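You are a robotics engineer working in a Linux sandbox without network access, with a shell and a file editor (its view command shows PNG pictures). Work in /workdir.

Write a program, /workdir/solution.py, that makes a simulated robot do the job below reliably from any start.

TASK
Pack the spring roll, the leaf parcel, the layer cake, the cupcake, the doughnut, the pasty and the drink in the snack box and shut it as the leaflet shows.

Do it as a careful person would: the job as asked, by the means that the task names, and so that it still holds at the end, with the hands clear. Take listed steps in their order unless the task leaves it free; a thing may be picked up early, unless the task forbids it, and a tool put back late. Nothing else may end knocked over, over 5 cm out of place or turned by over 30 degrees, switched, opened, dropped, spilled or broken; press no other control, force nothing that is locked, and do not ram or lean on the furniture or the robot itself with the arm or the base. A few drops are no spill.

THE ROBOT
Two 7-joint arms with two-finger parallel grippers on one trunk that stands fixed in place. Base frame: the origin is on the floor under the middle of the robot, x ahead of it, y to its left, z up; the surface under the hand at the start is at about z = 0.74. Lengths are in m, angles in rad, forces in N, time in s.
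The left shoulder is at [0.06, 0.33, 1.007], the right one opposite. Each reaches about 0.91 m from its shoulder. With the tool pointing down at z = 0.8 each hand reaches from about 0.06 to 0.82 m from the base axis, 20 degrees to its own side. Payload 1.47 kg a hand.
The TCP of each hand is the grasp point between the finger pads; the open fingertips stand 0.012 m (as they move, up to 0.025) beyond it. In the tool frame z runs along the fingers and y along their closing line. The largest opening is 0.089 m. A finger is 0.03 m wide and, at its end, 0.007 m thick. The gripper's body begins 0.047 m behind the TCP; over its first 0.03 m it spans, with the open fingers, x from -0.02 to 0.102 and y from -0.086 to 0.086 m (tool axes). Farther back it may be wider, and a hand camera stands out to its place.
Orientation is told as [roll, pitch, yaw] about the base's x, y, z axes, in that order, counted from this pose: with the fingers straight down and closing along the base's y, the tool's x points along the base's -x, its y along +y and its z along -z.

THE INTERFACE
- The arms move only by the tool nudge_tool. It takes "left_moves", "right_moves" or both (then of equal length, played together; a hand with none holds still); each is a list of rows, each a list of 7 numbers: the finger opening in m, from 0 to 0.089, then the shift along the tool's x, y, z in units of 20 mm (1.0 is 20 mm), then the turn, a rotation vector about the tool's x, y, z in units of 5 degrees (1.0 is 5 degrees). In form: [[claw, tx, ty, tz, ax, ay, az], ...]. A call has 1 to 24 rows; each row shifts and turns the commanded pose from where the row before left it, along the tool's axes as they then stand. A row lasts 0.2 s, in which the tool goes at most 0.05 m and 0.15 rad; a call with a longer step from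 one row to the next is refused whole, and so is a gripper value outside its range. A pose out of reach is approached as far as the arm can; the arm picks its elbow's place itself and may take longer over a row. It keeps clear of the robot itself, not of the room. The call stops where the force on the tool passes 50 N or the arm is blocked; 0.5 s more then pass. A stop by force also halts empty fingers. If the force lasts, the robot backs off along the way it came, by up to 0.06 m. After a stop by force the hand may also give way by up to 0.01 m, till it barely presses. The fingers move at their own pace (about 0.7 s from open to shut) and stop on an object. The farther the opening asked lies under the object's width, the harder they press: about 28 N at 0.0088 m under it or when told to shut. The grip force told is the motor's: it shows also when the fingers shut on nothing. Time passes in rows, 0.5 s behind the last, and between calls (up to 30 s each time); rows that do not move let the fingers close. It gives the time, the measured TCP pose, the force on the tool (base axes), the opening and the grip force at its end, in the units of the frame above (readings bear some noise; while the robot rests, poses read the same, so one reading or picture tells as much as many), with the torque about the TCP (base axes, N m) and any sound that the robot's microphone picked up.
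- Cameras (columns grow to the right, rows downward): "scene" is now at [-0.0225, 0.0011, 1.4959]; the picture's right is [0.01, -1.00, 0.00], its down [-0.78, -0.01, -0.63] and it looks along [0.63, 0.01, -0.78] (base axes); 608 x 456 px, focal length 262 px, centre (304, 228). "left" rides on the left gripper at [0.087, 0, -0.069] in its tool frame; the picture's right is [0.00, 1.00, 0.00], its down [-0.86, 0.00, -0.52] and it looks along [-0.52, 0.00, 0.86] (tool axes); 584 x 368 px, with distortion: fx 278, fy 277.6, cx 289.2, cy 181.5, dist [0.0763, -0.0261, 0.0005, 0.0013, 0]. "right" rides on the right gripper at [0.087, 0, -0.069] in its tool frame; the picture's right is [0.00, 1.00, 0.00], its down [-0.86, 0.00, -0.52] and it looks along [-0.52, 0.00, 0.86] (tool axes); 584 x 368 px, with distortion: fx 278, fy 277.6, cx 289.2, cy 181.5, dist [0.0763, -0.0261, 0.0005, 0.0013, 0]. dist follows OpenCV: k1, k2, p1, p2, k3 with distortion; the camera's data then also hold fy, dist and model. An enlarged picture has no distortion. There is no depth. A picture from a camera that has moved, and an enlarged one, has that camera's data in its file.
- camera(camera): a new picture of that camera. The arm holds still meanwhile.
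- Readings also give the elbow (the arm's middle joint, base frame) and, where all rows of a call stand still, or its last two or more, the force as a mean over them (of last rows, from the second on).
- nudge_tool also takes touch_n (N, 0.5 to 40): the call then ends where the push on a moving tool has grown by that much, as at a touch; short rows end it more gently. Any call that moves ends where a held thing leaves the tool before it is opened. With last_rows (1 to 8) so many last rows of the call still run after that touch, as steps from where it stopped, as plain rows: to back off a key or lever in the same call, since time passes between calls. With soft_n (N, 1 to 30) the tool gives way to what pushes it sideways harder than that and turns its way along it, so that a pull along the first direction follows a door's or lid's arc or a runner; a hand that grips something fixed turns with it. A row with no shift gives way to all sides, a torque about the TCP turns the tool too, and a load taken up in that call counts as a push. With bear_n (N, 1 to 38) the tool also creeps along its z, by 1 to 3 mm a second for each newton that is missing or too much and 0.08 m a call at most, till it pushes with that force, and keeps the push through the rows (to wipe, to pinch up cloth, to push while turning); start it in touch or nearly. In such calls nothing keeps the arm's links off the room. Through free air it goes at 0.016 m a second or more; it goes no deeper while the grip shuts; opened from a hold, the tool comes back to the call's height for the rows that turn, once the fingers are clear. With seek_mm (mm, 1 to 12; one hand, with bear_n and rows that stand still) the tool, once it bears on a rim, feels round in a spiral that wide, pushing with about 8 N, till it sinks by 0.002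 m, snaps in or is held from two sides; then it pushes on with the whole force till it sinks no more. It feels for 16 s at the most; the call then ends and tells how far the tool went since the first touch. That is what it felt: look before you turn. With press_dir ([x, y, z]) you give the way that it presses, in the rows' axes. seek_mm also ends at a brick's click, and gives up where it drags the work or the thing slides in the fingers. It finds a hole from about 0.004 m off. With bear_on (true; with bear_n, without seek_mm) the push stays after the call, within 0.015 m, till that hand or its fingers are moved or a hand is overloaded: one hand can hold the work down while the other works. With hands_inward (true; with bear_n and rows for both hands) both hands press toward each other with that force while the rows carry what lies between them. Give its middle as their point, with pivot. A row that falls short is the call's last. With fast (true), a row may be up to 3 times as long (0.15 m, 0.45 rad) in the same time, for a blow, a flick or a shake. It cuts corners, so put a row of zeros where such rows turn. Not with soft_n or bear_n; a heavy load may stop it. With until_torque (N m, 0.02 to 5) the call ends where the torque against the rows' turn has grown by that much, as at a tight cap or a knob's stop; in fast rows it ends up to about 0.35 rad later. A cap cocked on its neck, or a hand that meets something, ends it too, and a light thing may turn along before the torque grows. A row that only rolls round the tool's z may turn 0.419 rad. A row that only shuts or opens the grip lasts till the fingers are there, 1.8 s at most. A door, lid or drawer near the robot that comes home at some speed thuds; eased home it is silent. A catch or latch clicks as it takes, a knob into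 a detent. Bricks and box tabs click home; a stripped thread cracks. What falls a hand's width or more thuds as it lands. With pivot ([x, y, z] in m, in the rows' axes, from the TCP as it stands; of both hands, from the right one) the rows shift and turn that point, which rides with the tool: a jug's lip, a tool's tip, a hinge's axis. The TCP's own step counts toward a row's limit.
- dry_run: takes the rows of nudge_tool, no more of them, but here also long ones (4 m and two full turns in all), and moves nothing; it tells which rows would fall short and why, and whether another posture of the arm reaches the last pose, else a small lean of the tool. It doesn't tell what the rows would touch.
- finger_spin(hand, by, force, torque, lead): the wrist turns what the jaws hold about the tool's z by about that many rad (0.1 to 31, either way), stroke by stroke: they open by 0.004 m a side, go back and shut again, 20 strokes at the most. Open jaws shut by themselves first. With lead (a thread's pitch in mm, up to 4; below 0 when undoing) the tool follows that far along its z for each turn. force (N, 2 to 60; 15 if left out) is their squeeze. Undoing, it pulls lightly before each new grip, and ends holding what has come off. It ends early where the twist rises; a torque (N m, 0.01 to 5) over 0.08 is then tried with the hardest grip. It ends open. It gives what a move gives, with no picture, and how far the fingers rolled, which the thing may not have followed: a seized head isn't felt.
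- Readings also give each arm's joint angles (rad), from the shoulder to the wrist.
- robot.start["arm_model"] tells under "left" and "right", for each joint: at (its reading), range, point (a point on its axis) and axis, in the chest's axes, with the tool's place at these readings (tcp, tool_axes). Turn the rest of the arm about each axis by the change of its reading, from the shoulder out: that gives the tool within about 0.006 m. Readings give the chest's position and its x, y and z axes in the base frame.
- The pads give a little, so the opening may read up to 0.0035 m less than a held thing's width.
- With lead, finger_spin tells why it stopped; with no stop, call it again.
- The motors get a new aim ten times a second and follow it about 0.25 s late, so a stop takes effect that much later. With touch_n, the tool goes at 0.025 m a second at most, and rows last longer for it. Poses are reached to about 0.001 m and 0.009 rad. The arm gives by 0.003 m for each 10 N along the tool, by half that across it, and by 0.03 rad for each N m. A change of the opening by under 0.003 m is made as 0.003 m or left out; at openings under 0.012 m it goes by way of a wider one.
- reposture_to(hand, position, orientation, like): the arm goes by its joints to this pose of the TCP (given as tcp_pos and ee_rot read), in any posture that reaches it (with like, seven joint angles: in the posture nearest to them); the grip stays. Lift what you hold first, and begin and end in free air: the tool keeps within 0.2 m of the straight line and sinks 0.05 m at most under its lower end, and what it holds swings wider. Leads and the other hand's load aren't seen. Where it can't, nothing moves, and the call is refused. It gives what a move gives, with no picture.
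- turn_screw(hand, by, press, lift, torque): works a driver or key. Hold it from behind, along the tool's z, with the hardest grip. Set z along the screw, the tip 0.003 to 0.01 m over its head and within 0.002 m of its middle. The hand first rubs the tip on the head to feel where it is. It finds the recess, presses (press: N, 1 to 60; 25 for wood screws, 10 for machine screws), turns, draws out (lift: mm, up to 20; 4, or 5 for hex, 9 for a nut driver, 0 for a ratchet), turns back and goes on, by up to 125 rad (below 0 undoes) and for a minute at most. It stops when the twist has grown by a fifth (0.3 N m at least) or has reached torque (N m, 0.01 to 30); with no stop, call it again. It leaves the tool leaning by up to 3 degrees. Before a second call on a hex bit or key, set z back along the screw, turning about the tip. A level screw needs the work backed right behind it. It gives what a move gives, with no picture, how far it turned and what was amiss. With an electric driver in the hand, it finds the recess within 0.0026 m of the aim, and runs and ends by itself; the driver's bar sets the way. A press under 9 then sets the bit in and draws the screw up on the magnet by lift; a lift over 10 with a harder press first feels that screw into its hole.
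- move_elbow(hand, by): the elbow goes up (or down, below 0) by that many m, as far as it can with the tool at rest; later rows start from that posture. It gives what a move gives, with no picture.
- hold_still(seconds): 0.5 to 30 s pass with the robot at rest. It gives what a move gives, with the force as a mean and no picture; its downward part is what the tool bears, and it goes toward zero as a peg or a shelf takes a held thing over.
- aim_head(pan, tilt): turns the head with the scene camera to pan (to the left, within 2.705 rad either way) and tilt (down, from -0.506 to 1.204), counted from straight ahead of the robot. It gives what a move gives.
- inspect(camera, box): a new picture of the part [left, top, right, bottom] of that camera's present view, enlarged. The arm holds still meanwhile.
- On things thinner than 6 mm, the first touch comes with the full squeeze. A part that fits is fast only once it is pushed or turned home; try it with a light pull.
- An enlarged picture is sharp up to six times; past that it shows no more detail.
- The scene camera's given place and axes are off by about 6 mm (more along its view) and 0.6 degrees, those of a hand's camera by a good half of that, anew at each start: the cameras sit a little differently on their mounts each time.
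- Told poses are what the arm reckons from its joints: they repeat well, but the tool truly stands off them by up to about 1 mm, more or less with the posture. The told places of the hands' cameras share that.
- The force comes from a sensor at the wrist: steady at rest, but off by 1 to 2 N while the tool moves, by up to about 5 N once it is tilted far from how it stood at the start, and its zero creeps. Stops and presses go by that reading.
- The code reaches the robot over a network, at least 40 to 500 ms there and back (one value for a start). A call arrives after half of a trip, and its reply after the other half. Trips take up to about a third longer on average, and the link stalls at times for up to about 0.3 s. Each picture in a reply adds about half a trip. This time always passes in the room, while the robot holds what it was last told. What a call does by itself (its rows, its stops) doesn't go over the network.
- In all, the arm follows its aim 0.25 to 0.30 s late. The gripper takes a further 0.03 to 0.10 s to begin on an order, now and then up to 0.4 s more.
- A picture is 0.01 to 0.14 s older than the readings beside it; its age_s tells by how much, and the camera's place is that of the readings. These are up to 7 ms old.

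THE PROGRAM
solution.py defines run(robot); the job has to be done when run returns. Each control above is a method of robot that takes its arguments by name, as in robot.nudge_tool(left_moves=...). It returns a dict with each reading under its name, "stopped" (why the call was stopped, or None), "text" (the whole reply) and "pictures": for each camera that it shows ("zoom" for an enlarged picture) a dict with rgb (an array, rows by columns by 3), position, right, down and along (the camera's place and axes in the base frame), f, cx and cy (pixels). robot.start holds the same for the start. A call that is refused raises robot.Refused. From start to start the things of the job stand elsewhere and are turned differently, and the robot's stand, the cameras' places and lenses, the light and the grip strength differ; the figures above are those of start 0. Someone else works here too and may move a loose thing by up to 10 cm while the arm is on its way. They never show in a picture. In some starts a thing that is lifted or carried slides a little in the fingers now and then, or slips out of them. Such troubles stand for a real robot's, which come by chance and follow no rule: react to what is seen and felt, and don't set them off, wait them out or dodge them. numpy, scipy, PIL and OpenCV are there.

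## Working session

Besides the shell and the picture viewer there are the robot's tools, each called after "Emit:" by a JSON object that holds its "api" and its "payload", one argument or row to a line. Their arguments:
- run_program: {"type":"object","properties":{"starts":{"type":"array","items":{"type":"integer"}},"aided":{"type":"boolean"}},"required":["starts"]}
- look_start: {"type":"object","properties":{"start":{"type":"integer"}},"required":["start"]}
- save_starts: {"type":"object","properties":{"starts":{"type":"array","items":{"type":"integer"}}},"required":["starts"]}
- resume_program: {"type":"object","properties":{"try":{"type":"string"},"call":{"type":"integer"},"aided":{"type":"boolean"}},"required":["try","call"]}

Start 0 reads:
t: 0.0
left_tcp_pos: [0.4546, 0.2676, 0.9775]
left_ee_rot: [-0.002, 0.0, 0.002]
left_force: [0.0, 0.0, 0.0]
left_ft_torque: [0.0, 0.0, 0.0]
left_width: 0.0888
left_finger_force: 0.1
left_joint angles: [0.616, -0.264, -0.424, 2.26, -0.117, 1.126, -2.885]
left_elbow: [0.0478, 0.365, 1.3019]
right_tcp_pos: [0.3829, -0.082, 1.0551]
right_ee_rot: [0.0, 0.0, 0.0]
right_force: [0.0, 0.0, 0.0]
right_ft_torque: [0.0, 0.0, 0.0]
right_width: 0.0888
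right_finger_force: 0.1
right_joint angles: [0.792, -0.246, -0.12, 2.044, -0.03, 1.342, -2.459]
right_elbow: [0.0501, -0.349, 1.304]
chest position: [-0.0002, 0.0002, 1.0069]
chest axes: [[1.0, 0.0, 0.0], [0.0, 1.0, 0.0], [0.0, 0.0, 1.0]]
head pan, tilt: [0.014, 0.894]
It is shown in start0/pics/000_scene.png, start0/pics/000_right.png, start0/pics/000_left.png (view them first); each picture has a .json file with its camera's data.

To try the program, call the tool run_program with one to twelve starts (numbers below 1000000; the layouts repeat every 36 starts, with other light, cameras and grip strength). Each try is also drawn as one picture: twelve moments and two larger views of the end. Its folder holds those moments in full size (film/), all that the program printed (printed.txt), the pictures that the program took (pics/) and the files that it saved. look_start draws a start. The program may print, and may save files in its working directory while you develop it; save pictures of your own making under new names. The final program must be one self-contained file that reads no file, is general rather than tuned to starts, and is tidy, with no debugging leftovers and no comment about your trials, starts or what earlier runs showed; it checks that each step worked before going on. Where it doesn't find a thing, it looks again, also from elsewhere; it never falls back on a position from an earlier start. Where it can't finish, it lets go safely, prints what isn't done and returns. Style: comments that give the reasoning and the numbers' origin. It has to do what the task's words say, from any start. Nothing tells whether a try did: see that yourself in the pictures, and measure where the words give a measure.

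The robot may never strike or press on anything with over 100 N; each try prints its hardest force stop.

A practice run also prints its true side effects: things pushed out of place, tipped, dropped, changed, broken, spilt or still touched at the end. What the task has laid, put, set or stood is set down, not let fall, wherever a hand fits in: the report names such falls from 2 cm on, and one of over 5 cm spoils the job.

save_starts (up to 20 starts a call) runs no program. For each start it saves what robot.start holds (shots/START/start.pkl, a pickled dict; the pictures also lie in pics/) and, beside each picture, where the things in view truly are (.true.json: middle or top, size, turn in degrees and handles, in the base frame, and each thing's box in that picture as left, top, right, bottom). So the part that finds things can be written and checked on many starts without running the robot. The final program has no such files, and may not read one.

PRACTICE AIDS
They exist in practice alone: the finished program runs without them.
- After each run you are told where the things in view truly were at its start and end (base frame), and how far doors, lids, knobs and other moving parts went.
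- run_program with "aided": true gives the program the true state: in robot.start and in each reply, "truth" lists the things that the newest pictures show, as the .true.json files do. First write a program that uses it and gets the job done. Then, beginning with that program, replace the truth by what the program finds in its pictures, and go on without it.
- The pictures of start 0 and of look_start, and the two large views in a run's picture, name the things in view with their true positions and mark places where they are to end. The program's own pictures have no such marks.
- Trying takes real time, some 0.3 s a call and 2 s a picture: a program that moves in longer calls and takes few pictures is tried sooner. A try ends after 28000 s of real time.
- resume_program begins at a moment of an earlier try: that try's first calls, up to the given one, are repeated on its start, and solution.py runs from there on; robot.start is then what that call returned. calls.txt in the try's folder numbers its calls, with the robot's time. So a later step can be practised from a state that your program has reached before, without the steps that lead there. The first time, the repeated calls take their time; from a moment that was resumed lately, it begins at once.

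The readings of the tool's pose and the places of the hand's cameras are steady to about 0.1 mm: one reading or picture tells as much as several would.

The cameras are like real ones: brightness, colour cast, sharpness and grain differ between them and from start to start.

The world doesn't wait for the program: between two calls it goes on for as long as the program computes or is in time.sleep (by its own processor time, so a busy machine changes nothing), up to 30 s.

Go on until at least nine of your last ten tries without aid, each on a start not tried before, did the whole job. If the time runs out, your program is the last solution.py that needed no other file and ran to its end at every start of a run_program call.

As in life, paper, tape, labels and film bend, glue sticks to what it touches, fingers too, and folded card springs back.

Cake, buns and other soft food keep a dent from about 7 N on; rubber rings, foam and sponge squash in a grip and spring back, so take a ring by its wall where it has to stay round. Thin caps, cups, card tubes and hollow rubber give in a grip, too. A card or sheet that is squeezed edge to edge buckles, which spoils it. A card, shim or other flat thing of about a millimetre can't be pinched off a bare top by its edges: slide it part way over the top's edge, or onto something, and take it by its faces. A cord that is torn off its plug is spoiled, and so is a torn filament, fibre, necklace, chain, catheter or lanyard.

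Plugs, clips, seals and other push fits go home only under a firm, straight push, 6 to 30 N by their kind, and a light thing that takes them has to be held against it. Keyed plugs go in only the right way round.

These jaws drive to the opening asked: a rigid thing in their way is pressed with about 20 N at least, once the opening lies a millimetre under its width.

```bash
cd /workdir; ls -laR . | head -50; cat start0/pics/*.json; nproc; free -g; python3 -V; pip list 2>/dev/null
```

```text
.:
total 16
drwxr-xr-x  4 agent agent 4096 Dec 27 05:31 .
drwxr-xr-x 22 root  root  4096 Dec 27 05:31 ..
drwxr-xr-x  2 agent agent 4096 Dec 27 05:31 pics
drwxr-xr-x  3 agent agent 4096 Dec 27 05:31 start0

./pics:
total 8
drwxr-xr-x 2 agent agent 4096 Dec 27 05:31 .
drwxr-xr-x 4 agent agent 4096 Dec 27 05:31 ..

./start0:
total 12
drwxr-xr-x 3 agent agent 4096 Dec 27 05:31 .
drwxr-xr-x 4 agent agent 4096 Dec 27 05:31 ..
drwxr-xr-x 2 agent agent 4096 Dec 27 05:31 pics

./start0/pics:
total 1048
drwxr-xr-x 2 agent agent   4096 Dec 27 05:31 .
drwxr-xr-x 3 agent agent   4096 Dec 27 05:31 ..
-rw-r--r-- 1 agent agent    274 Jan  1  1970 000_left.json
-rw-r--r-- 1 agent agent 323663 Jan  1  1970 000_left.png
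-rw-r--r-- 1 agent agent    274 Jan  1  1970 000_right.json
-rw-r--r-- 1 agent agent 301859 Jan  1  1970 000_right.png
-rw-r--r-- 1 agent agent    197 Jan  1  1970 000_scene.json
-rw-r--r-- 1 agent agent 418778 Jan  1  1970 000_scene.png
{"position": [0.3678, 0.267, 1.0468], "right": [-0.0011, 1.0, -0.0015], "down": [0.8563, 0.0018, 0.5165], "along": [0.5165, -0.0006, -0.8563], "f": 278.0, "cx": 289.2, "cy": 181.5, "fy": 277.6, "dist": [0.0763, -0.0261, 0.0005, 0.0013, 0], "model": "radial", "age_s": 0.036}{"position": [0.2964, -0.0825, 1.1236], "right": [0.0008, 1.0, 0.0009], "down": [0.8564, -0.0012, 0.5163], "along": [0.5163, 0.0004, -0.8564], "f": 278.0, "cx": 289.2, "cy": 181.5, "fy": 277.6, "dist": [0.0763, -0.0261, 0.0005, 0.0013, 0], "model": "radial", "age_s": 0.027}{"position": [-0.0225, 0.0011, 1.4959], "right": [0.0148, -0.9999, 0.0], "down": [-0.7797, -0.0115, -0.626], "along": [0.626, 0.0093, -0.7798], "f": 261.6, "cx": 304.0, "cy": 228.0, "age_s": 0.042}2
               total        used        free      shared  buff/cache   available
Mem:               3           0           3           0           0           3
Swap:              0           0           0
Python 3.13.15
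```

View /workdir/start0/pics/000_scene.png

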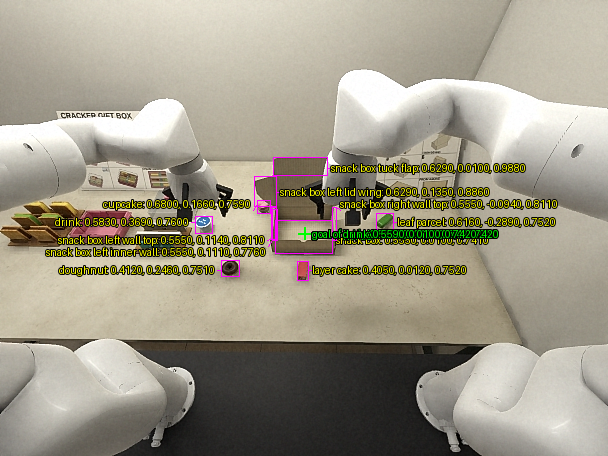

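View /workdir/start0/pics/000_right.png

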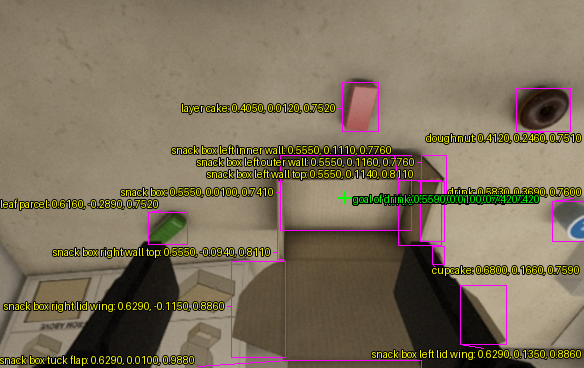

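View /workdir/start0/pics/000_left.png

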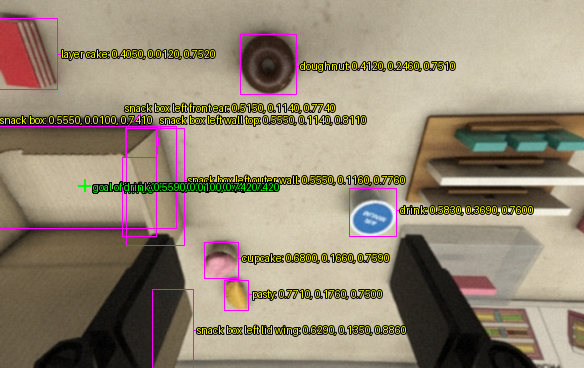

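Emit:
{"api": "save_starts", "payload": {
  "starts": [0,1,2,3,4,5,6,7,8,9,10,11,12,13,14,15,16,17]
}}

```text
shots/0: start.pkl, pics/000_scene.true.json, pics/000_right.true.json, pics/000_left.true.json
shots/1: start.pkl, pics/000_scene.true.json, pics/000_right.true.json, pics/000_left.true.json
shots/2: start.pkl, pics/000_scene.true.json, pics/000_right.true.json, pics/000_left.true.json
shots/3: start.pkl, pics/000_scene.true.json, pics/000_right.true.json, pics/000_left.true.json
shots/4: start.pkl, pics/000_scene.true.json, pics/000_right.true.json, pics/000_left.true.json
shots/5: start.pkl, pics/000_scene.true.json, pics/000_right.true.json, pics/000_left.true.json
shots/6: start.pkl, pics/000_scene.true.json, pics/000_right.true.json, pics/000_left.true.json
shots/7: start.pkl, pics/000_scene.true.json, pics/000_right.true.json, pics/000_left.true.json
shots/8: start.pkl, pics/000_scene.true.json, pics/000_right.true.json, pics/000_left.true.json
shots/9: start.pkl, pics/000_scene.true.json, pics/000_right.true.json, pics/000_left.true.json
shots/10: start.pkl, pics/000_scene.true.json, pics/000_right.true.json, pics/000_left.true.json
shots/11: start.pkl, pics/000_scene.true.json, pics/000_right.true.json, pics/000_left.true.json
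shots/12: start.pkl, pics/000_scene.true.json, pics/000_right.true.json, pics/000_left.true.json
shots/13: start.pkl, pics/000_scene.true.json, pics/000_right.true.json, pics/000_left.true.json
shots/14: start.pkl, pics/000_scene.true.json, pics/000_right.true.json, pics/000_left.true.json
shots/15: start.pkl, pics/000_scene.true.json, pics/000_right.true.json, pics/000_left.true.json
shots/16: start.pkl, pics/000_scene.true.json, pics/000_right.true.json, pics/000_left.true.json
shots/17: start.pkl, pics/000_scene.true.json, pics/000_right.true.json, pics/000_left.true.json
```

Emit:
{"api": "save_starts", "payload": {
  "starts": [18,19,20,21,22,23,24,25,26,27,28,29,30,31,32,33,34,35]
}}

```text
shots/18: start.pkl, pics/000_scene.true.json, pics/000_right.true.json, pics/000_left.true.json
shots/19: start.pkl, pics/000_scene.true.json, pics/000_right.true.json, pics/000_left.true.json
shots/20: start.pkl, pics/000_scene.true.json, pics/000_right.true.json, pics/000_left.true.json
shots/21: start.pkl, pics/000_scene.true.json, pics/000_right.true.json, pics/000_left.true.json
shots/22: start.pkl, pics/000_scene.true.json, pics/000_right.true.json, pics/000_left.true.json
shots/23: start.pkl, pics/000_scene.true.json, pics/000_right.true.json, pics/000_left.true.json
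shots/24: start.pkl, pics/000_scene.true.json, pics/000_right.true.json, pics/000_left.true.json
shots/25: start.pkl, pics/000_scene.true.json, pics/000_right.true.json, pics/000_left.true.json
shots/26: start.pkl, pics/000_scene.true.json, pics/000_right.true.json, pics/000_left.true.json
shots/27: start.pkl, pics/000_scene.true.json, pics/000_right.true.json, pics/000_left.true.json
shots/28: start.pkl, pics/000_scene.true.json, pics/000_right.true.json, pics/000_left.true.json
shots/29: start.pkl, pics/000_scene.true.json, pics/000_right.true.json, pics/000_left.true.json
shots/30: start.pkl, pics/000_scene.true.json, pics/000_right.true.json, pics/000_left.true.json
shots/31: start.pkl, pics/000_scene.true.json, pics/000_right.true.json, pics/000_left.true.json
shots/32: start.pkl, pics/000_scene.true.json, pics/000_right.true.json, pics/000_left.true.json
shots/33: start.pkl, pics/000_scene.true.json, pics/000_right.true.json, pics/000_left.true.json
shots/34: start.pkl, pics/000_scene.true.json, pics/000_right.true.json, pics/000_left.true.json
shots/35: start.pkl, pics/000_scene.true.json, pics/000_right.true.json, pics/000_left.true.json
```

```bash
cd /workdir; ls shots/0 shots/0/pics; cat shots/0/pics/000_scene.true.json; echo; cat shots/0/pics/000_left.true.json; echo; cat shots/0/pics/000_right.true.json; python3 -c "
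import pickle
d=pickle.load(open('shots/0/start.pkl','rb'))
for k,v in d.items():
    if k=='pictures':
        for c,p in v.items(): print(c,{a:(b.shape if hasattr(b,'shape') else b) for a,b in p.items()})
    else: print(k,repr(v))
import cv2,scipy,numpy; print(cv2.__version__,scipy.__version__,numpy.__version__)
"
```

```text
shots/0:
pics
start.pkl

shots/0/pics:
000_left.json
000_left.png
000_left.true.json
000_right.json
000_right.png
000_right.true.json
000_scene.json
000_scene.png
000_scene.true.json
{"time_s": 0.0, "things": [{"name": "snack box inside", "top": [0.559, 0.01, 0.742], "size": [0.172, 0.121], "yaw": -90.0}, {"name": "leaf parcel", "centre": [0.616, -0.289, 0.752], "size": [0.07, 0.03, 0.025], "yaw": 133.0, "tilt": 0, "foot_top_z": [0.74, 0.765], "box": [376, 213, 393, 229]}, {"name": "layer cake", "centre": [0.405, 0.012, 0.752], "size": [0.056, 0.03, 0.024], "yaw": -6.0, "tilt": 0, "foot_top_z": [0.74, 0.764], "box": [297, 261, 308, 280]}, {"name": "cupcake", "centre": [0.68, 0.166, 0.759], "size": [0.048, 0.048, 0.038], "yaw": 106.0, "tilt": 0, "foot_top_z": [0.74, 0.778], "box": [257, 200, 270, 213]}, {"name": "doughnut", "centre": [0.412, 0.246, 0.751], "size": [0.054, 0.054, 0.021], "yaw": 123.0, "tilt": 0, "foot_top_z": [0.74, 0.761], "box": [221, 260, 239, 276]}, {"name": "pasty", "centre": [0.771, 0.176, 0.75], "size": [0.072, 0.032, 0.021], "yaw": -172.0, "tilt": 0, "foot_top_z": [0.74, 0.761]}, {"name": "drink", "centre": [0.583, 0.369, 0.76], "size": [0.055, 0.055, 0.04], "yaw": -113.0, "tilt": 0, "foot_top_z": [0.74, 0.78], "box": [195, 216, 212, 233]}, {"name": "snack box", "centre": [0.555, 0.01, 0.741], "size": [0.211, 0.147, 0.002], "yaw": -90.0, "tilt": 0, "foot_top_z": [0.74, 0.742], "box": [275, 220, 332, 253]}, {"name": "snack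 box left lid wing", "centre": [0.629, 0.135, 0.886], "handles": [[0.629, 0.161, 0.902]], "moves": "turns", "axis": [0.0, 0.0, 1.0], "pivot": [0.629, 0.107, 0.883], "now": 0.0, "shut_open": [90.0, 0.0], "box": [254, 176, 276, 206]}, {"name": "snack box left wall top", "centre": [0.555, 0.114, 0.811], "moves": "turns", "axis": [1.0, 0.0, 0.0], "pivot": [0.555, 0.116, 0.811], "now": 90.0, "shut_open": [90.0, 0.0], "box": [271, 207, 276, 239]}, {"name": "snack box left front ear", "centre": [0.515, 0.114, 0.774], "handles": [[0.543, 0.114, 0.771]], "moves": "turns", "axis": [0.0, 0.0, -1.0], "pivot": [0.481, 0.113, 0.776], "now": 89.6, "shut_open": [90.0, 0.0]}, {"name": "snack box tuck flap", "centre": [0.629, 0.01, 0.988], "handles": [[0.629, 0.01, 1.012]], "moves": "turns", "axis": [0.0, -1.0, 0.0], "pivot": [0.629, 0.01, 0.956], "now": 0.0, "shut_open": [90.0, 0.0], "box": [273, 157, 327, 175]}, {"name": "snack box left outer wall", "centre": [0.555, 0.116, 0.776], "moves": "turns", "axis": [1.0, 0.0, 0.0], "pivot": [0.555, 0.116, 0.741], "now": 89.6, "shut_open": [90.0, 0.0]}, {"name": "snack box left inner wall", "centre": [0.555, 0.111, 0.776], "handles": [[0.555, 0.111, 0.75]], "moves": "turns", "axis": [1.0, 0.0, 0.0], "pivot": [0.555, 0.111, 0.811], "now": 90.0, "shut_open": [90.0, 0.0], "box": [272, 209, 277, 240]}, {"name": "snack box right wall top", "centre": [0.555, -0.094, 0.811], "moves": "turns", "axis": [-1.0, 0.0, 0.0], "pivot": [0.555, -0.096, 0.811], "now": 90.0, "shut_open": [90.0, 0.0], "box": [332, 207, 336, 240]}, {"name": "snack box right lid wing", "centre": [0.629, -0.115, 0.886], "handles": [[0.629, -0.142, 0.902]], "moves": "turns", "axis": [0.0, 0.0, -1.0], "pivot": [0.629, -0.088, 0.883], "now": 0.0, "shut_open": [90.0, 0.0]}]}
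{"time_s": 0.0, "things": [{"name": "snack box inside", "top": [0.559, 0.01, 0.742], "size": [0.172, 0.121], "yaw": -90.0}, {"name": "leaf parcel", "centre": [0.616, -0.289, 0.752], "size": [0.07, 0.03, 0.025], "yaw": 133.0, "tilt": 0, "foot_top_z": [0.74, 0.765]}, {"name": "layer cake", "centre": [0.405, 0.012, 0.752], "size": [0.056, 0.03, 0.024], "yaw": -6.0, "tilt": 0, "foot_top_z": [0.74, 0.764], "box": [-12, 18, 57, 89]}, {"name": "cupcake", "centre": [0.68, 0.166, 0.759], "size": [0.048, 0.048, 0.038], "yaw": 106.0, "tilt": 0, "foot_top_z": [0.74, 0.778], "box": [204, 242, 238, 278]}, {"name": "doughnut", "centre": [0.412, 0.246, 0.751], "size": [0.054, 0.054, 0.021], "yaw": 123.0, "tilt": 0, "foot_top_z": [0.74, 0.761], "box": [240, 34, 296, 94]}, {"name": "pasty", "centre": [0.771, 0.176, 0.75], "size": [0.072, 0.032, 0.021], "yaw": -172.0, "tilt": 0, "foot_top_z": [0.74, 0.761], "box": [224, 280, 248, 310]}, {"name": "drink", "centre": [0.583, 0.369, 0.76], "size": [0.055, 0.055, 0.04], "yaw": -113.0, "tilt": 0, "foot_top_z": [0.74, 0.78], "box": [349, 188, 396, 236]}, {"name": "snack box", "centre": [0.555, 0.01, 0.741], "size": [0.211, 0.147, 0.002], "yaw": -90.0, "tilt": 0, "foot_top_z": [0.74, 0.742], "box": [-11, 126, 176, 228]}, {"name": "snack box left lid wing", "centre": [0.629, 0.135, 0.886], "handles": [[0.629, 0.161, 0.902]], "moves": "turns", "axis": [0.0, 0.0, 1.0], "pivot": [0.629, 0.107, 0.883], "now": 0.0, "shut_open": [90.0, 0.0], "box": [152, 289, 193, 371]}, {"name": "snack box left wall top", "centre": [0.555, 0.114, 0.811], "moves": "turns", "axis": [1.0, 0.0, 0.0], "pivot": [0.555, 0.116, 0.811], "now": 90.0, "shut_open": [90.0, 0.0], "box": [122, 157, 156, 236]}, {"name": "snack box left front ear", "centre": [0.515, 0.114, 0.774], "handles":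 [[0.543, 0.114, 0.771]], "moves": "turns", "axis": [0.0, 0.0, -1.0], "pivot": [0.481, 0.113, 0.776], "now": 89.6, "shut_open": [90.0, 0.0], "box": [125, 128, 156, 157]}, {"name": "snack box tuck flap", "centre": [0.629, 0.01, 0.988], "handles": [[0.629, 0.01, 1.012]], "moves": "turns", "axis": [0.0, -1.0, 0.0], "pivot": [0.629, 0.01, 0.956], "now": 0.0, "shut_open": [90.0, 0.0]}, {"name": "snack box left outer wall", "centre": [0.555, 0.116, 0.776], "moves": "turns", "axis": [1.0, 0.0, 0.0], "pivot": [0.555, 0.116, 0.741], "now": 89.6, "shut_open": [90.0, 0.0], "box": [126, 128, 184, 245]}, {"name": "snack box left inner wall", "centre": [0.555, 0.111, 0.776], "handles": [[0.555, 0.111, 0.75]], "moves": "turns", "axis": [1.0, 0.0, 0.0], "pivot": [0.555, 0.111, 0.811], "now": 90.0, "shut_open": [90.0, 0.0]}, {"name": "snack box right wall top", "centre": [0.555, -0.094, 0.811], "moves": "turns", "axis": [-1.0, 0.0, 0.0], "pivot": [0.555, -0.096, 0.811], "now": 90.0, "shut_open": [90.0, 0.0]}, {"name": "snack box right lid wing", "centre": [0.629, -0.115, 0.886], "handles": [[0.629, -0.142, 0.902]], "moves": "turns", "axis": [0.0, 0.0, -1.0], "pivot": [0.629, -0.088, 0.883], "now": 0.0, "shut_open": [90.0, 0.0]}]}
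{"time_s": 0.0, "things": [{"name": "snack box inside", "top": [0.559, 0.01, 0.742], "size": [0.172, 0.121], "yaw": -90.0}, {"name": "leaf parcel", "centre": [0.616, -0.289, 0.752], "size": [0.07, 0.03, 0.025], "yaw": 133.0, "tilt": 0, "foot_top_z": [0.74, 0.765], "box": [148, 212, 187, 244]}, {"name": "layer cake", "centre": [0.405, 0.012, 0.752], "size": [0.056, 0.03, 0.024], "yaw": -6.0, "tilt": 0, "foot_top_z": [0.74, 0.764], "box": [342, 82, 378, 131]}, {"name": "cupcake", "centre": [0.68, 0.166, 0.759], "size": [0.048, 0.048, 0.038], "yaw": 106.0, "tilt": 0, "foot_top_z": [0.74, 0.778], "box": [432, 246, 444, 264]}, {"name": "doughnut", "centre": [0.412, 0.246, 0.751], "size": [0.054, 0.054, 0.021], "yaw": 123.0, "tilt": 0, "foot_top_z": [0.74, 0.761], "box": [516, 88, 570, 131]}, {"name": "pasty", "centre": [0.771, 0.176, 0.75], "size": [0.072, 0.032, 0.021], "yaw": -172.0, "tilt": 0, "foot_top_z": [0.74, 0.761]}, {"name": "drink", "centre": [0.583, 0.369, 0.76], "size": [0.055, 0.055, 0.04], "yaw": -113.0, "tilt": 0, "foot_top_z": [0.74, 0.78], "box": [552, 201, 592, 241]}, {"name": "snack box", "centre": [0.555, 0.01, 0.741], "size": [0.211, 0.147, 0.002], "yaw": -90.0, "tilt": 0, "foot_top_z": [0.74, 0.742], "box": [280, 155, 411, 230]}, {"name": "snack box left lid wing", "centre": [0.629, 0.135, 0.886], "handles": [[0.629, 0.161, 0.902]], "moves": "turns", "axis": [0.0, 0.0, 1.0], "pivot": [0.629, 0.107, 0.883], "now": 0.0, "shut_open": [90.0, 0.0], "box": [460, 285, 506, 344]}, {"name": "snack box left wall top", "centre": [0.555, 0.114, 0.811], "moves": "turns", "axis": [1.0, 0.0, 0.0], "pivot": [0.555, 0.116, 0.811], "now": 90.0, "shut_open": [90.0, 0.0], "box": [420, 181, 444, 241]}, {"name": "snack box left front ear", "centre": [0.515, 0.114, 0.774], "handles":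 [[0.543, 0.114, 0.771]], "moves": "turns", "axis": [0.0, 0.0, -1.0], "pivot": [0.481, 0.113, 0.776], "now": 89.6, "shut_open": [90.0, 0.0]}, {"name": "snack box tuck flap", "centre": [0.629, 0.01, 0.988], "handles": [[0.629, 0.01, 1.012]], "moves": "turns", "axis": [0.0, -1.0, 0.0], "pivot": [0.629, 0.01, 0.956], "now": 0.0, "shut_open": [90.0, 0.0], "box": [287, 360, 421, 371]}, {"name": "snack box left outer wall", "centre": [0.555, 0.116, 0.776], "moves": "turns", "axis": [1.0, 0.0, 0.0], "pivot": [0.555, 0.116, 0.741], "now": 89.6, "shut_open": [90.0, 0.0], "box": [421, 155, 446, 198]}, {"name": "snack box left inner wall", "centre": [0.555, 0.111, 0.776], "handles": [[0.555, 0.111, 0.75]], "moves": "turns", "axis": [1.0, 0.0, 0.0], "pivot": [0.555, 0.111, 0.811], "now": 90.0, "shut_open": [90.0, 0.0], "box": [398, 180, 441, 245]}, {"name": "snack box right wall top", "centre": [0.555, -0.094, 0.811], "moves": "turns", "axis": [-1.0, 0.0, 0.0], "pivot": [0.555, -0.096, 0.811], "now": 90.0, "shut_open": [90.0, 0.0], "box": [277, 181, 283, 259]}, {"name": "snack box right lid wing", "centre": [0.629, -0.115, 0.886], "handles": [[0.629, -0.142, 0.902]], "moves": "turns", "axis": [0.0, 0.0, -1.0], "pivot": [0.629, -0.088, 0.883], "now": 0.0, "shut_open": [90.0, 0.0], "box": [231, 261, 285, 357]}]}stopped None
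text 't: 0.0\nleft_tcp_pos: [0.4546, 0.2676, 0.9775]\nleft_ee_rot: [-0.002, 0.0, 0.002]\nleft_force: [0.0, 0.0, 0.0]\nleft_ft_torque: [0.0, 0.0, 0.0]\nleft_width: 0.0888\nleft_finger_force: 0.1\nleft_joint angles: [0.616, -0.264, -0.424, 2.26, -0.117, 1.126, -2.885]\nleft_elbow: [0.0478, 0.365, 1.3019]\nright_tcp_pos: [0.3829, -0.082, 1.0551]\nright_ee_rot: [0.0, 0.0, 0.0]\nright_force: [0.0, 0.0, 0.0]\nright_ft_torque: [0.0, 0.0, 0.0]\nright_width: 0.0888\nright_finger_force: 0.1\nright_joint angles: [0.792, -0.246, -0.12, 2.044, -0.03, 1.342, -2.459]\nright_elbow: [0.0501, -0.349, 1.304]\nchest position: [-0.0002, 0.0002, 1.0069]\nchest axes: [[1.0, 0.0, 0.0], [0.0, 1.0, 0.0], [0.0, 0.0, 1.0]]\nhead pan, tilt: [0.014, 0.894]'
t 0.0
left_tcp_pos [0.4546, 0.2676, 0.9775]
left_ee_rot [-0.002, 0.0, 0.002]
left_force [0.0, 0.0, 0.0]
left_ft_torque [0.0, 0.0, 0.0]
left_width 0.0888
left_finger_force 0.1
left_joint angles [0.616, -0.264, -0.424, 2.26, -0.117, 1.126, -2.885]
left_elbow [0.0478, 0.365, 1.3019]
right_tcp_pos [0.3829, -0.082, 1.0551]
right_ee_rot [0.0, 0.0, 0.0]
right_force [0.0, 0.0, 0.0]
right_ft_torque [0.0, 0.0, 0.0]
right_width 0.0888
right_finger_force 0.1
right_joint angles [0.792, -0.246, -0.12, 2.044, -0.03, 1.342, -2.459]
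right_elbow [0.0501, -0.349, 1.304]
chest position [-0.0002, 0.0002, 1.0069]
chest axes [[1.0, 0.0, 0.0], [0.0, 1.0, 0.0], [0.0, 0.0, 1.0]]
head pan, tilt [0.014, 0.894]
scene {'position': (3,), 'right': (3,), 'down': (3,), 'along': (3,), 'f': 261.6, 'cx': 304.0, 'cy': 228.0, 'age_s': 0.042, 'rgb': (456, 608, 3)}
right {'position': (3,), 'right': (3,), 'down': (3,), 'along': (3,), 'f': 278.0, 'cx': 289.2, 'cy': 181.5, 'fy': 277.6, 'dist': (5,), 'model': 'radial', 'age_s': 0.027, 'rgb': (368, 584, 3)}
left {'position': (3,), 'right': (3,), 'down': (3,), 'along': (3,), 'f': 278.0, 'cx': 289.2, 'cy': 181.5, 'fy': 277.6, 'dist': (5,), 'model': 'radial', 'age_s': 0.036, 'rgb': (368, 584, 3)}
arm_model {'left': {'at': [0.6154, -0.26424, -0.42394, 2.26038, -0.11694, 1.12539, -2.88468], 'range': [[-3.05433, 3.05433], [-2.02458, 2.05949], [-3.05433, 3.05433], [-0.05236, 3.15905], [-3.05433, 3.05433], [-1.65806, 3.10669], [-3.05433, 3.05433]], 'point': [[0.06, 0.33, 0.0], [0.06, 0.33, 0.0], [-0.0025, 0.3742, 0.2828], [0.0477, 0.3651, 0.2953], [0.3811, 0.2873, 0.2174], [0.3811, 0.2873, 0.2174], [0.4547, 0.2679, 0.1204]], 'axis': [[0.0, 0.0, -1.0], [0.5773, 0.8165, 0.0], [0.2133, -0.1508, -0.9653], [0.202, 0.9735, -0.1074], [-0.8732, 0.2287, 0.4304], [0.2524, 0.9676, -0.0021], [0.0001, 0.0021, 1.0]], 'slides': [False, False, False, False, False, False, False], 'tcp': [0.4546, 0.2676, -0.0294], 'tool_axes': [[-1.0, -0.0017, 0.0001], [-0.0017, 1.0, -0.0021], [-0.0001, -0.0021, -1.0]]}, 'right': {'at': [0.79186, -0.24644, -0.12025, 2.04378, -0.02985, 1.34286, -2.45934], 'range': [[-3.05433, 3.05433], [-2.02458, 2.05949], [-3.05433, 3.05433], [-0.05236, 3.15905], [-3.05433, 3.05433], [-1.65806, 3.10669], [-3.05433, 3.05433]], 'point': [[0.06, -0.33, 0.0], [0.06, -0.33, 0.0], [0.0098, -0.3809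, 0.2842], [0.0498, -0.3493, 0.2969], [0.3239, -0.1298, 0.2948], [0.3239, -0.1298, 0.2948], [0.3829, -0.0819, 0.1978]], 'axis': [[0.0, 0.0, 1.0], [-0.7116, 0.7026, 0.0], [-0.1714, -0.1736, 0.9698], [-0.6247, 0.7803, 0.0293], [0.7562, 0.6139, -0.2262], [-0.6302, 0.7764, 0.0001], [-0.0002, 0.0, -1.0]], 'slides': [False, False, False, False, False, False, False], 'tcp': [0.3828, -0.0819, 0.048], 'tool_axes': [[-1.0, 0.0004, 0.0002], [0.0004, 1.0, 0.0], [-0.0002, 0.0, -1.0]]}}
4.12.0 1.16.1 2.3.5
```

View /workdir/shots/0/pics/000_scene.png

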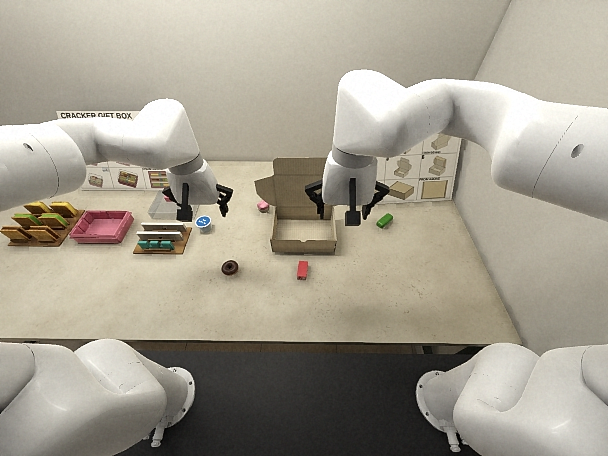

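```bash
cd /workdir; cat > tab.py <<'E'
import json,pickle
for s in range(36):
    th={}
    for c in ['scene','left','right']:
        for t in json.load(open(f'shots/{s}/pics/000_{c}.true.json'))['things']: th[t['name']]=t
    d=pickle.load(open(f'shots/{s}/start.pkl','rb'))
    print('---',s,d['left_tcp_pos'],d['right_tcp_pos'],d['chest position'],d['head pan, tilt'])
    for n,t in th.items():
        if 'moves' in t: continue
        print('   ',n,t.get('centre',t.get('top')),t['size'],t['yaw'])
E
python3 tab.py | head -150
python3 - <<'E'
from PIL import Image
import numpy as np
for k in range(3):
    W=Image.new('RGB',(608*3,260*4))
    for i in range(12):
        im=Image.open(f'/workdir/shots/{k*12+i}/pics/000_scene.png').crop((0,90,608,350))
        W.paste(im,((i%3)*608,(i//3)*260))
    W.save(f'/workdir/pics/sheet{k}.png')
E
```

```text
--- 0 [0.4546, 0.2676, 0.9775] [0.3829, -0.082, 1.0551] [-0.0002, 0.0002, 1.0069] [0.014, 0.894]
    snack box inside [0.559, 0.01, 0.742] [0.172, 0.121] -90.0
    leaf parcel [0.616, -0.289, 0.752] [0.07, 0.03, 0.025] 133.0
    layer cake [0.405, 0.012, 0.752] [0.056, 0.03, 0.024] -6.0
    cupcake [0.68, 0.166, 0.759] [0.048, 0.048, 0.038] 106.0
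    doughnut [0.412, 0.246, 0.751] [0.054, 0.054, 0.021] 123.0
    pasty [0.771, 0.176, 0.75] [0.072, 0.032, 0.021] -172.0
    drink [0.583, 0.369, 0.76] [0.055, 0.055, 0.04] -113.0
    snack box [0.555, 0.01, 0.741] [0.211, 0.147, 0.002] -90.0
--- 1 [0.4472, 0.1213, 1.0279] [0.4977, -0.1987, 0.9814] [-0.0001, 0.0, 1.007] [-0.058, 0.911]
    spring roll [0.433, -0.181, 0.753] [0.078, 0.032, 0.026] 71.0
    snack box inside [0.559, -0.04, 0.742] [0.172, 0.121] -90.0
    layer cake [0.61, -0.259, 0.752] [0.056, 0.03, 0.024] -161.0
    cupcake [0.638, 0.123, 0.759] [0.048, 0.048, 0.038] 105.0
    pasty [0.411, -0.002, 0.75] [0.072, 0.032, 0.021] -65.0
    drink [0.482, 0.2, 0.76] [0.055, 0.055, 0.04] 30.0
    snack box [0.555, -0.04, 0.741] [0.211, 0.147, 0.002] -90.0
--- 2 [0.4478, 0.1167, 0.9838] [0.4076, -0.3416, 1.0648] [-0.0001, -0.0, 1.0069] [-0.155, 0.949]
    spring roll [0.519, -0.293, 0.753] [0.078, 0.032, 0.026] -30.0
    snack box inside [0.559, -0.09, 0.742] [0.172, 0.121] -90.0
    leaf parcel [0.426, -0.07, 0.752] [0.07, 0.03, 0.025] -166.0
    layer cake [0.631, -0.401, 0.752] [0.056, 0.03, 0.024] -159.0
    cupcake [0.339, -0.131, 0.759] [0.048, 0.048, 0.038] -97.0
    doughnut [0.717, 0.032, 0.751] [0.054, 0.054, 0.021] -19.0
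    pasty [0.7, -0.186, 0.75] [0.072, 0.032, 0.021] -94.0
    drink [0.481, 0.101, 0.76] [0.055, 0.055, 0.04] 152.0
    snack box [0.555, -0.09, 0.741] [0.211, 0.147, 0.002] -90.0
--- 3 [0.4443, 0.2399, 0.9853] [0.4354, -0.158, 1.0504] [-0.0002, -0.0001, 1.0071] [-0.061, 0.827]
    spring roll [0.439, -0.244, 0.753] [0.078, 0.032, 0.026] 163.0
    snack box inside [0.559, 0.01, 0.742] [0.172, 0.121] -90.0
    leaf parcel [0.667, -0.141, 0.752] [0.07, 0.03, 0.025] 176.0
    layer cake [0.727, 0.093, 0.752] [0.056, 0.03, 0.024] -35.0
    cupcake [0.365, 0.112, 0.759] [0.048, 0.048, 0.038] -37.0
    doughnut [0.529, 0.208, 0.751] [0.054, 0.054, 0.021] -18.0
    pasty [0.44, 0.302, 0.75] [0.072, 0.032, 0.021] 110.0
    drink [0.615, 0.259, 0.76] [0.055, 0.055, 0.04] 166.0
    snack box [0.555, 0.01, 0.741] [0.211, 0.147, 0.002] -90.0
--- 4 [0.4065, 0.2213, 1.0733] [0.4418, -0.1378, 1.0052] [0.0, 0.0001, 1.007] [0.113, 0.848]
    spring roll [0.43, -0.066, 0.753] [0.078, 0.032, 0.026] -108.0
    snack box inside [0.609, 0.01, 0.742] [0.172, 0.121] -90.0
    leaf parcel [0.732, -0.265, 0.752] [0.07, 0.03, 0.025] -3.0
    cupcake [0.905, 0.236, 0.759] [0.048, 0.048, 0.038] -101.0
    doughnut [0.526, 0.256, 0.751] [0.054, 0.054, 0.021] 50.0
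    pasty [0.41, 0.194, 0.75] [0.072, 0.032, 0.021] 115.0
    drink [0.788, 0.177, 0.76] [0.055, 0.055, 0.04] 14.0
    snack box [0.605, 0.01, 0.741] [0.211, 0.147, 0.002] -90.0
--- 5 [0.447, 0.2573, 1.0027] [0.4305, -0.1704, 1.0487] [-0.0001, -0.0, 1.007] [0.096, 0.935]
    spring roll [0.308, -0.084, 0.753] [0.078, 0.032, 0.026] -122.0
    snack box inside [0.559, 0.01, 0.742] [0.172, 0.121] -90.0
    leaf parcel [0.649, -0.147, 0.752] [0.07, 0.03, 0.025] 27.0
    layer cake [0.53, -0.191, 0.752] [0.056, 0.03, 0.024] -103.0
    cupcake [0.561, 0.36, 0.759] [0.048, 0.048, 0.038] 19.0
    doughnut [0.437, 0.213, 0.751] [0.054, 0.054, 0.021] 57.0
    drink [0.807, 0.262, 0.76] [0.055, 0.055, 0.04] 5.0
    snack box [0.555, 0.01, 0.741] [0.211, 0.147, 0.002] -90.0
--- 6 [0.4344, 0.16, 1.0061] [0.5131, -0.2351, 0.9899] [-0.0001, 0.0001, 1.007] [-0.061, 0.906]
    spring roll [0.509, -0.152, 0.753] [0.078, 0.032, 0.026] -135.0
    snack box inside [0.559, 0.01, 0.742] [0.172, 0.121] -90.0
    leaf parcel [0.725, -0.124, 0.752] [0.07, 0.03, 0.025] 3.0
    layer cake [0.61, -0.268, 0.752] [0.056, 0.03, 0.024] 2.0
    cupcake [0.558, 0.192, 0.759] [0.048, 0.048, 0.038] -110.0
    doughnut [0.392, 0.039, 0.751] [0.054, 0.054, 0.021] -113.0
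    pasty [0.391, 0.155, 0.75] [0.072, 0.032, 0.021] 132.0
    snack box [0.555, 0.01, 0.741] [0.211, 0.147, 0.002] -90.0
--- 7 [0.4011, 0.231, 1.0814] [0.4583, -0.0637, 0.99] [0.0001, 0.0, 1.007] [0.089, 0.904]
    spring roll [0.408, -0.116, 0.753] [0.078, 0.032, 0.026] 26.0
    snack box inside [0.559, 0.06, 0.742] [0.172, 0.121] -90.0
    leaf parcel [0.55, -0.149, 0.752] [0.07, 0.03, 0.025] 174.0
    cupcake [0.39, 0.15, 0.759] [0.048, 0.048, 0.038] 48.0
    doughnut [0.479, 0.341, 0.751] [0.054, 0.054, 0.021] 77.0
    pasty [0.796, 0.249, 0.75] [0.072, 0.032, 0.021] 93.0
    drink [0.658, 0.335, 0.76] [0.055, 0.055, 0.04] -170.0
    snack box [0.555, 0.06, 0.741] [0.211, 0.147, 0.002] -90.0
--- 8 [0.4132, 0.2084, 1.0212] [0.4212, -0.192, 1.0601] [-0.0001, -0.0, 1.007] [-0.014, 0.901]
    spring roll [0.759, -0.344, 0.753] [0.078, 0.032, 0.026] 179.0
    snack box inside [0.609, -0.04, 0.742] [0.172, 0.121] -90.0
    leaf parcel [0.724, -0.2, 0.752] [0.07, 0.03, 0.025] 141.0
    layer cake [0.451, -0.105, 0.752] [0.056, 0.03, 0.024] -39.0
    cupcake [0.47, 0.024, 0.759] [0.048, 0.048, 0.038] -128.0
    doughnut [0.4, 0.26, 0.751] [0.054, 0.054, 0.021] 100.0
    pasty [0.655, 0.148, 0.75] [0.072, 0.032, 0.021] 168.0
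    drink [0.614, 0.296, 0.76] [0.055, 0.055, 0.04] 10.0
    snack box [0.605, -0.04, 0.741] [0.211, 0.147, 0.002] -90.0
--- 9 [0.4113, 0.2118, 1.0527] [0.4358, -0.1561, 1.0015] [0.0001, 0.0, 1.0069] [0.024, 0.899]
    spring roll [0.602, -0.168, 0.753] [0.078, 0.032, 0.026] -64.0
    snack box inside [0.559, 0.01, 0.742] [0.172, 0.121] -90.0
    leaf parcel [0.577, -0.31, 0.752] [0.07, 0.03, 0.025] 2.0
    layer cake [0.392, 0.013, 0.752] [0.056, 0.03, 0.024] 143.0
    cupcake [0.718, -0.094, 0.759] [0.048, 0.048, 0.038] 43.0
    doughnut [0.702, 0.332, 0.751] [0.054, 0.054, 0.021] 45.0
    pasty [0.532, 0.259, 0.75] [0.072, 0.032, 0.021] -66.0
    snack box [0.555, 0.01, 0.741] [0.211, 0.147, 0.002] -90.0
--- 10 [0.4084, 0.2172, 1.076] [0.4299, -0.1718, 1.0691] [-0.0002, 0.0, 1.0069] [0.169, 0.738]
    spring roll [0.682, -0.231, 0.753] [0.078, 0.032, 0.026] -31.0
    snack box inside [0.609, -0.04, 0.742] [0.172, 0.121] -90.0
    leaf parcel [0.551, -0.241, 0.752] [0.07, 0.03, 0.025] 134.0
    cupcake [0.513, 0.318, 0.759] [0.048, 0.048, 0.038] 37.0
    doughnut [0.767, 0.133, 0.751] [0.054, 0.054, 0.021] 86.0
    pasty [0.632, 0.154, 0.75] [0.072, 0.032, 0.021] -42.0
    drink [0.884, 0.165, 0.76] [0.055, 0.055, 0.04] -145.0
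    snack box [0.605, -0.04, 0.741] [0.211, 0.147, 0.002] -90.0
--- 11 [0.4525, 0.2037, 1.0644] [0.371, -0.1259, 1.0726] [0.0, 0.0001, 1.0069] [0.103, 0.897]
    spring roll [0.652, -0.159, 0.753] [0.078, 0.032, 0.026] -1.0
    snack box inside [0.559, 0.01, 0.742] [0.172, 0.121] -90.0
    layer cake [0.453, -0.19, 0.752] [0.056, 0.03, 0.024] 73.0
    cupcake [0.517, 0.246, 0.759] [0.048, 0.048, 0.038] 90.0
    doughnut [0.661, 0.288, 0.751] [0.054, 0.054, 0.021] 175.0
    drink [0.703, 0.109, 0.76] [0.055, 0.055, 0.04] -176.0
    snack box [0.555, 0.01, 0.741] [0.211, 0.147, 0.002] -90.0
--- 12 [0.4303, 0.1704, 1.0142] [0.4245, -0.1845, 1.0781] [0.0002, 0.0, 1.0071] [-0.007, 0.922]
    spring roll [0.682, -0.132, 0.753] [0.078, 0.032, 0.026] -74.0
    snack box inside [0.559, -0.04, 0.742] [0.172, 0.121] -90.0
    leaf parcel [0.633, -0.256, 0.752] [0.07, 0.03, 0.025] 156.0
    layer cake [0.403, -0.065, 0.752] [0.056, 0.03, 0.024] -6.0
    cupcake [0.668, 0.188, 0.759] [0.048, 0.048, 0.038] 178.0
    doughnut [0.487, 0.165, 0.751] [0.054, 0.054, 0.021] -44.0
    pasty [0.45, 0.281, 0.75] [0.072, 0.032, 0.021] 20.0
    snack box [0.555, -0.04, 0.741] [0.211, 0.147, 0.002] -90.0
--- 13 [0.4275, 0.1772, 1.0626] [0.4297, -0.1726, 1.0562] [-0.0001, -0.0001, 1.0068] [-0.106, 0.942]
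    spring roll [0.371, -0.185, 0.753] [0.078, 0.032, 0.026] 52.0
    snack box inside [0.559, -0.04, 0.742] [0.172, 0.121] -90.0
    leaf parcel [0.332, -0.297, 0.752] [0.07, 0.03, 0.025] -12.0
    layer cake [0.569, -0.237, 0.752] [0.056, 0.03, 0.024] -27.0
    cupcake [0.602, 0.13, 0.759] [0.048, 0.048, 0.038] -55.0
    doughnut [0.708, 0.122, 0.751] [0.054, 0.054, 0.021] -118.0
    pasty [0.51, 0.17, 0.75] [0.072, 0.032, 0.021] -20.0
    drink [0.748, 0.289, 0.76] [0.055, 0.055, 0.04] 67.0
    snack box [0.555, -0.04, 0.741] [0.211, 0.147, 0.002] -90.0
--- 14 [0.4281, 0.1762, 1.0536] [0.4209, -0.1927, 1.0282] [-0.0, -0.0002, 1.0069] [-0.009, 0.895]
    spring roll [0.565, -0.224, 0.753] [0.078, 0.032, 0.026] -157.0
    snack box inside [0.609, -0.04, 0.742] [0.172, 0.121] -90.0
    layer cake [0.771, 0.088, 0.752] [0.056, 0.03, 0.024] -167.0
    cupcake [0.419, -0.018, 0.759] [0.048, 0.048, 0.038] -90.0
    doughnut [0.532, 0.232, 0.751] [0.054, 0.054, 0.021] 73.0
    pasty [0.532, 0.139, 0.75] [0.072, 0.032, 0.021] 13.0
    drink [0.711, 0.181, 0.76] [0.055, 0.055, 0.04] -148.0
    snack box [0.605, -0.04, 0.741] [0.211, 0.147, 0.002] -90.0
--- 15 [0.5593, 0.3628, 0.9853] [0.3829, -0.0802, 1.0779] [0.0, -0.0, 1.007] [0.209, 0.836]
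    spring roll [0.669, -0.115, 0.753] [0.078, 0.032, 0.026] 126.0
    snack box inside [0.609, 0.06, 0.742] [0.172, 0.121] -90.0
    leaf parcel [0.523, -0.123, 0.752] [0.07, 0.03, 0.025] -34.0
    layer cake [0.745, -0.162, 0.752] [0.056, 0.03, 0.024] -98.0
    doughnut [0.534, 0.333, 0.751] [0.054, 0.054, 0.021] -4.0
    pasty [0.774, 0.201, 0.75] [0.072, 0.032, 0.021] 155.0
    drink [0.821, 0.307, 0.76] [0.055, 0.055, 0.04] -59.0
    snack box [0.605, 0.06, 0.741] [0.211, 0.147, 0.002] -90.0
    long white divider [0.615, 0.555, 0.768] [0.149, 0.01, 0.04] -90.0
    short teal divider [0.535, 0.555, 0.768] [0.108, 0.01, 0.04] -90.0
    divider rack [0.575, 0.555, 0.75] [0.17, 0.115, 0.02] -90.0
--- 16 [0.4331, 0.1637, 1.0133] [0.4108, -0.2126, 1.0426] [0.0, 0.0, 1.0071] [0.059, 0.916]
```

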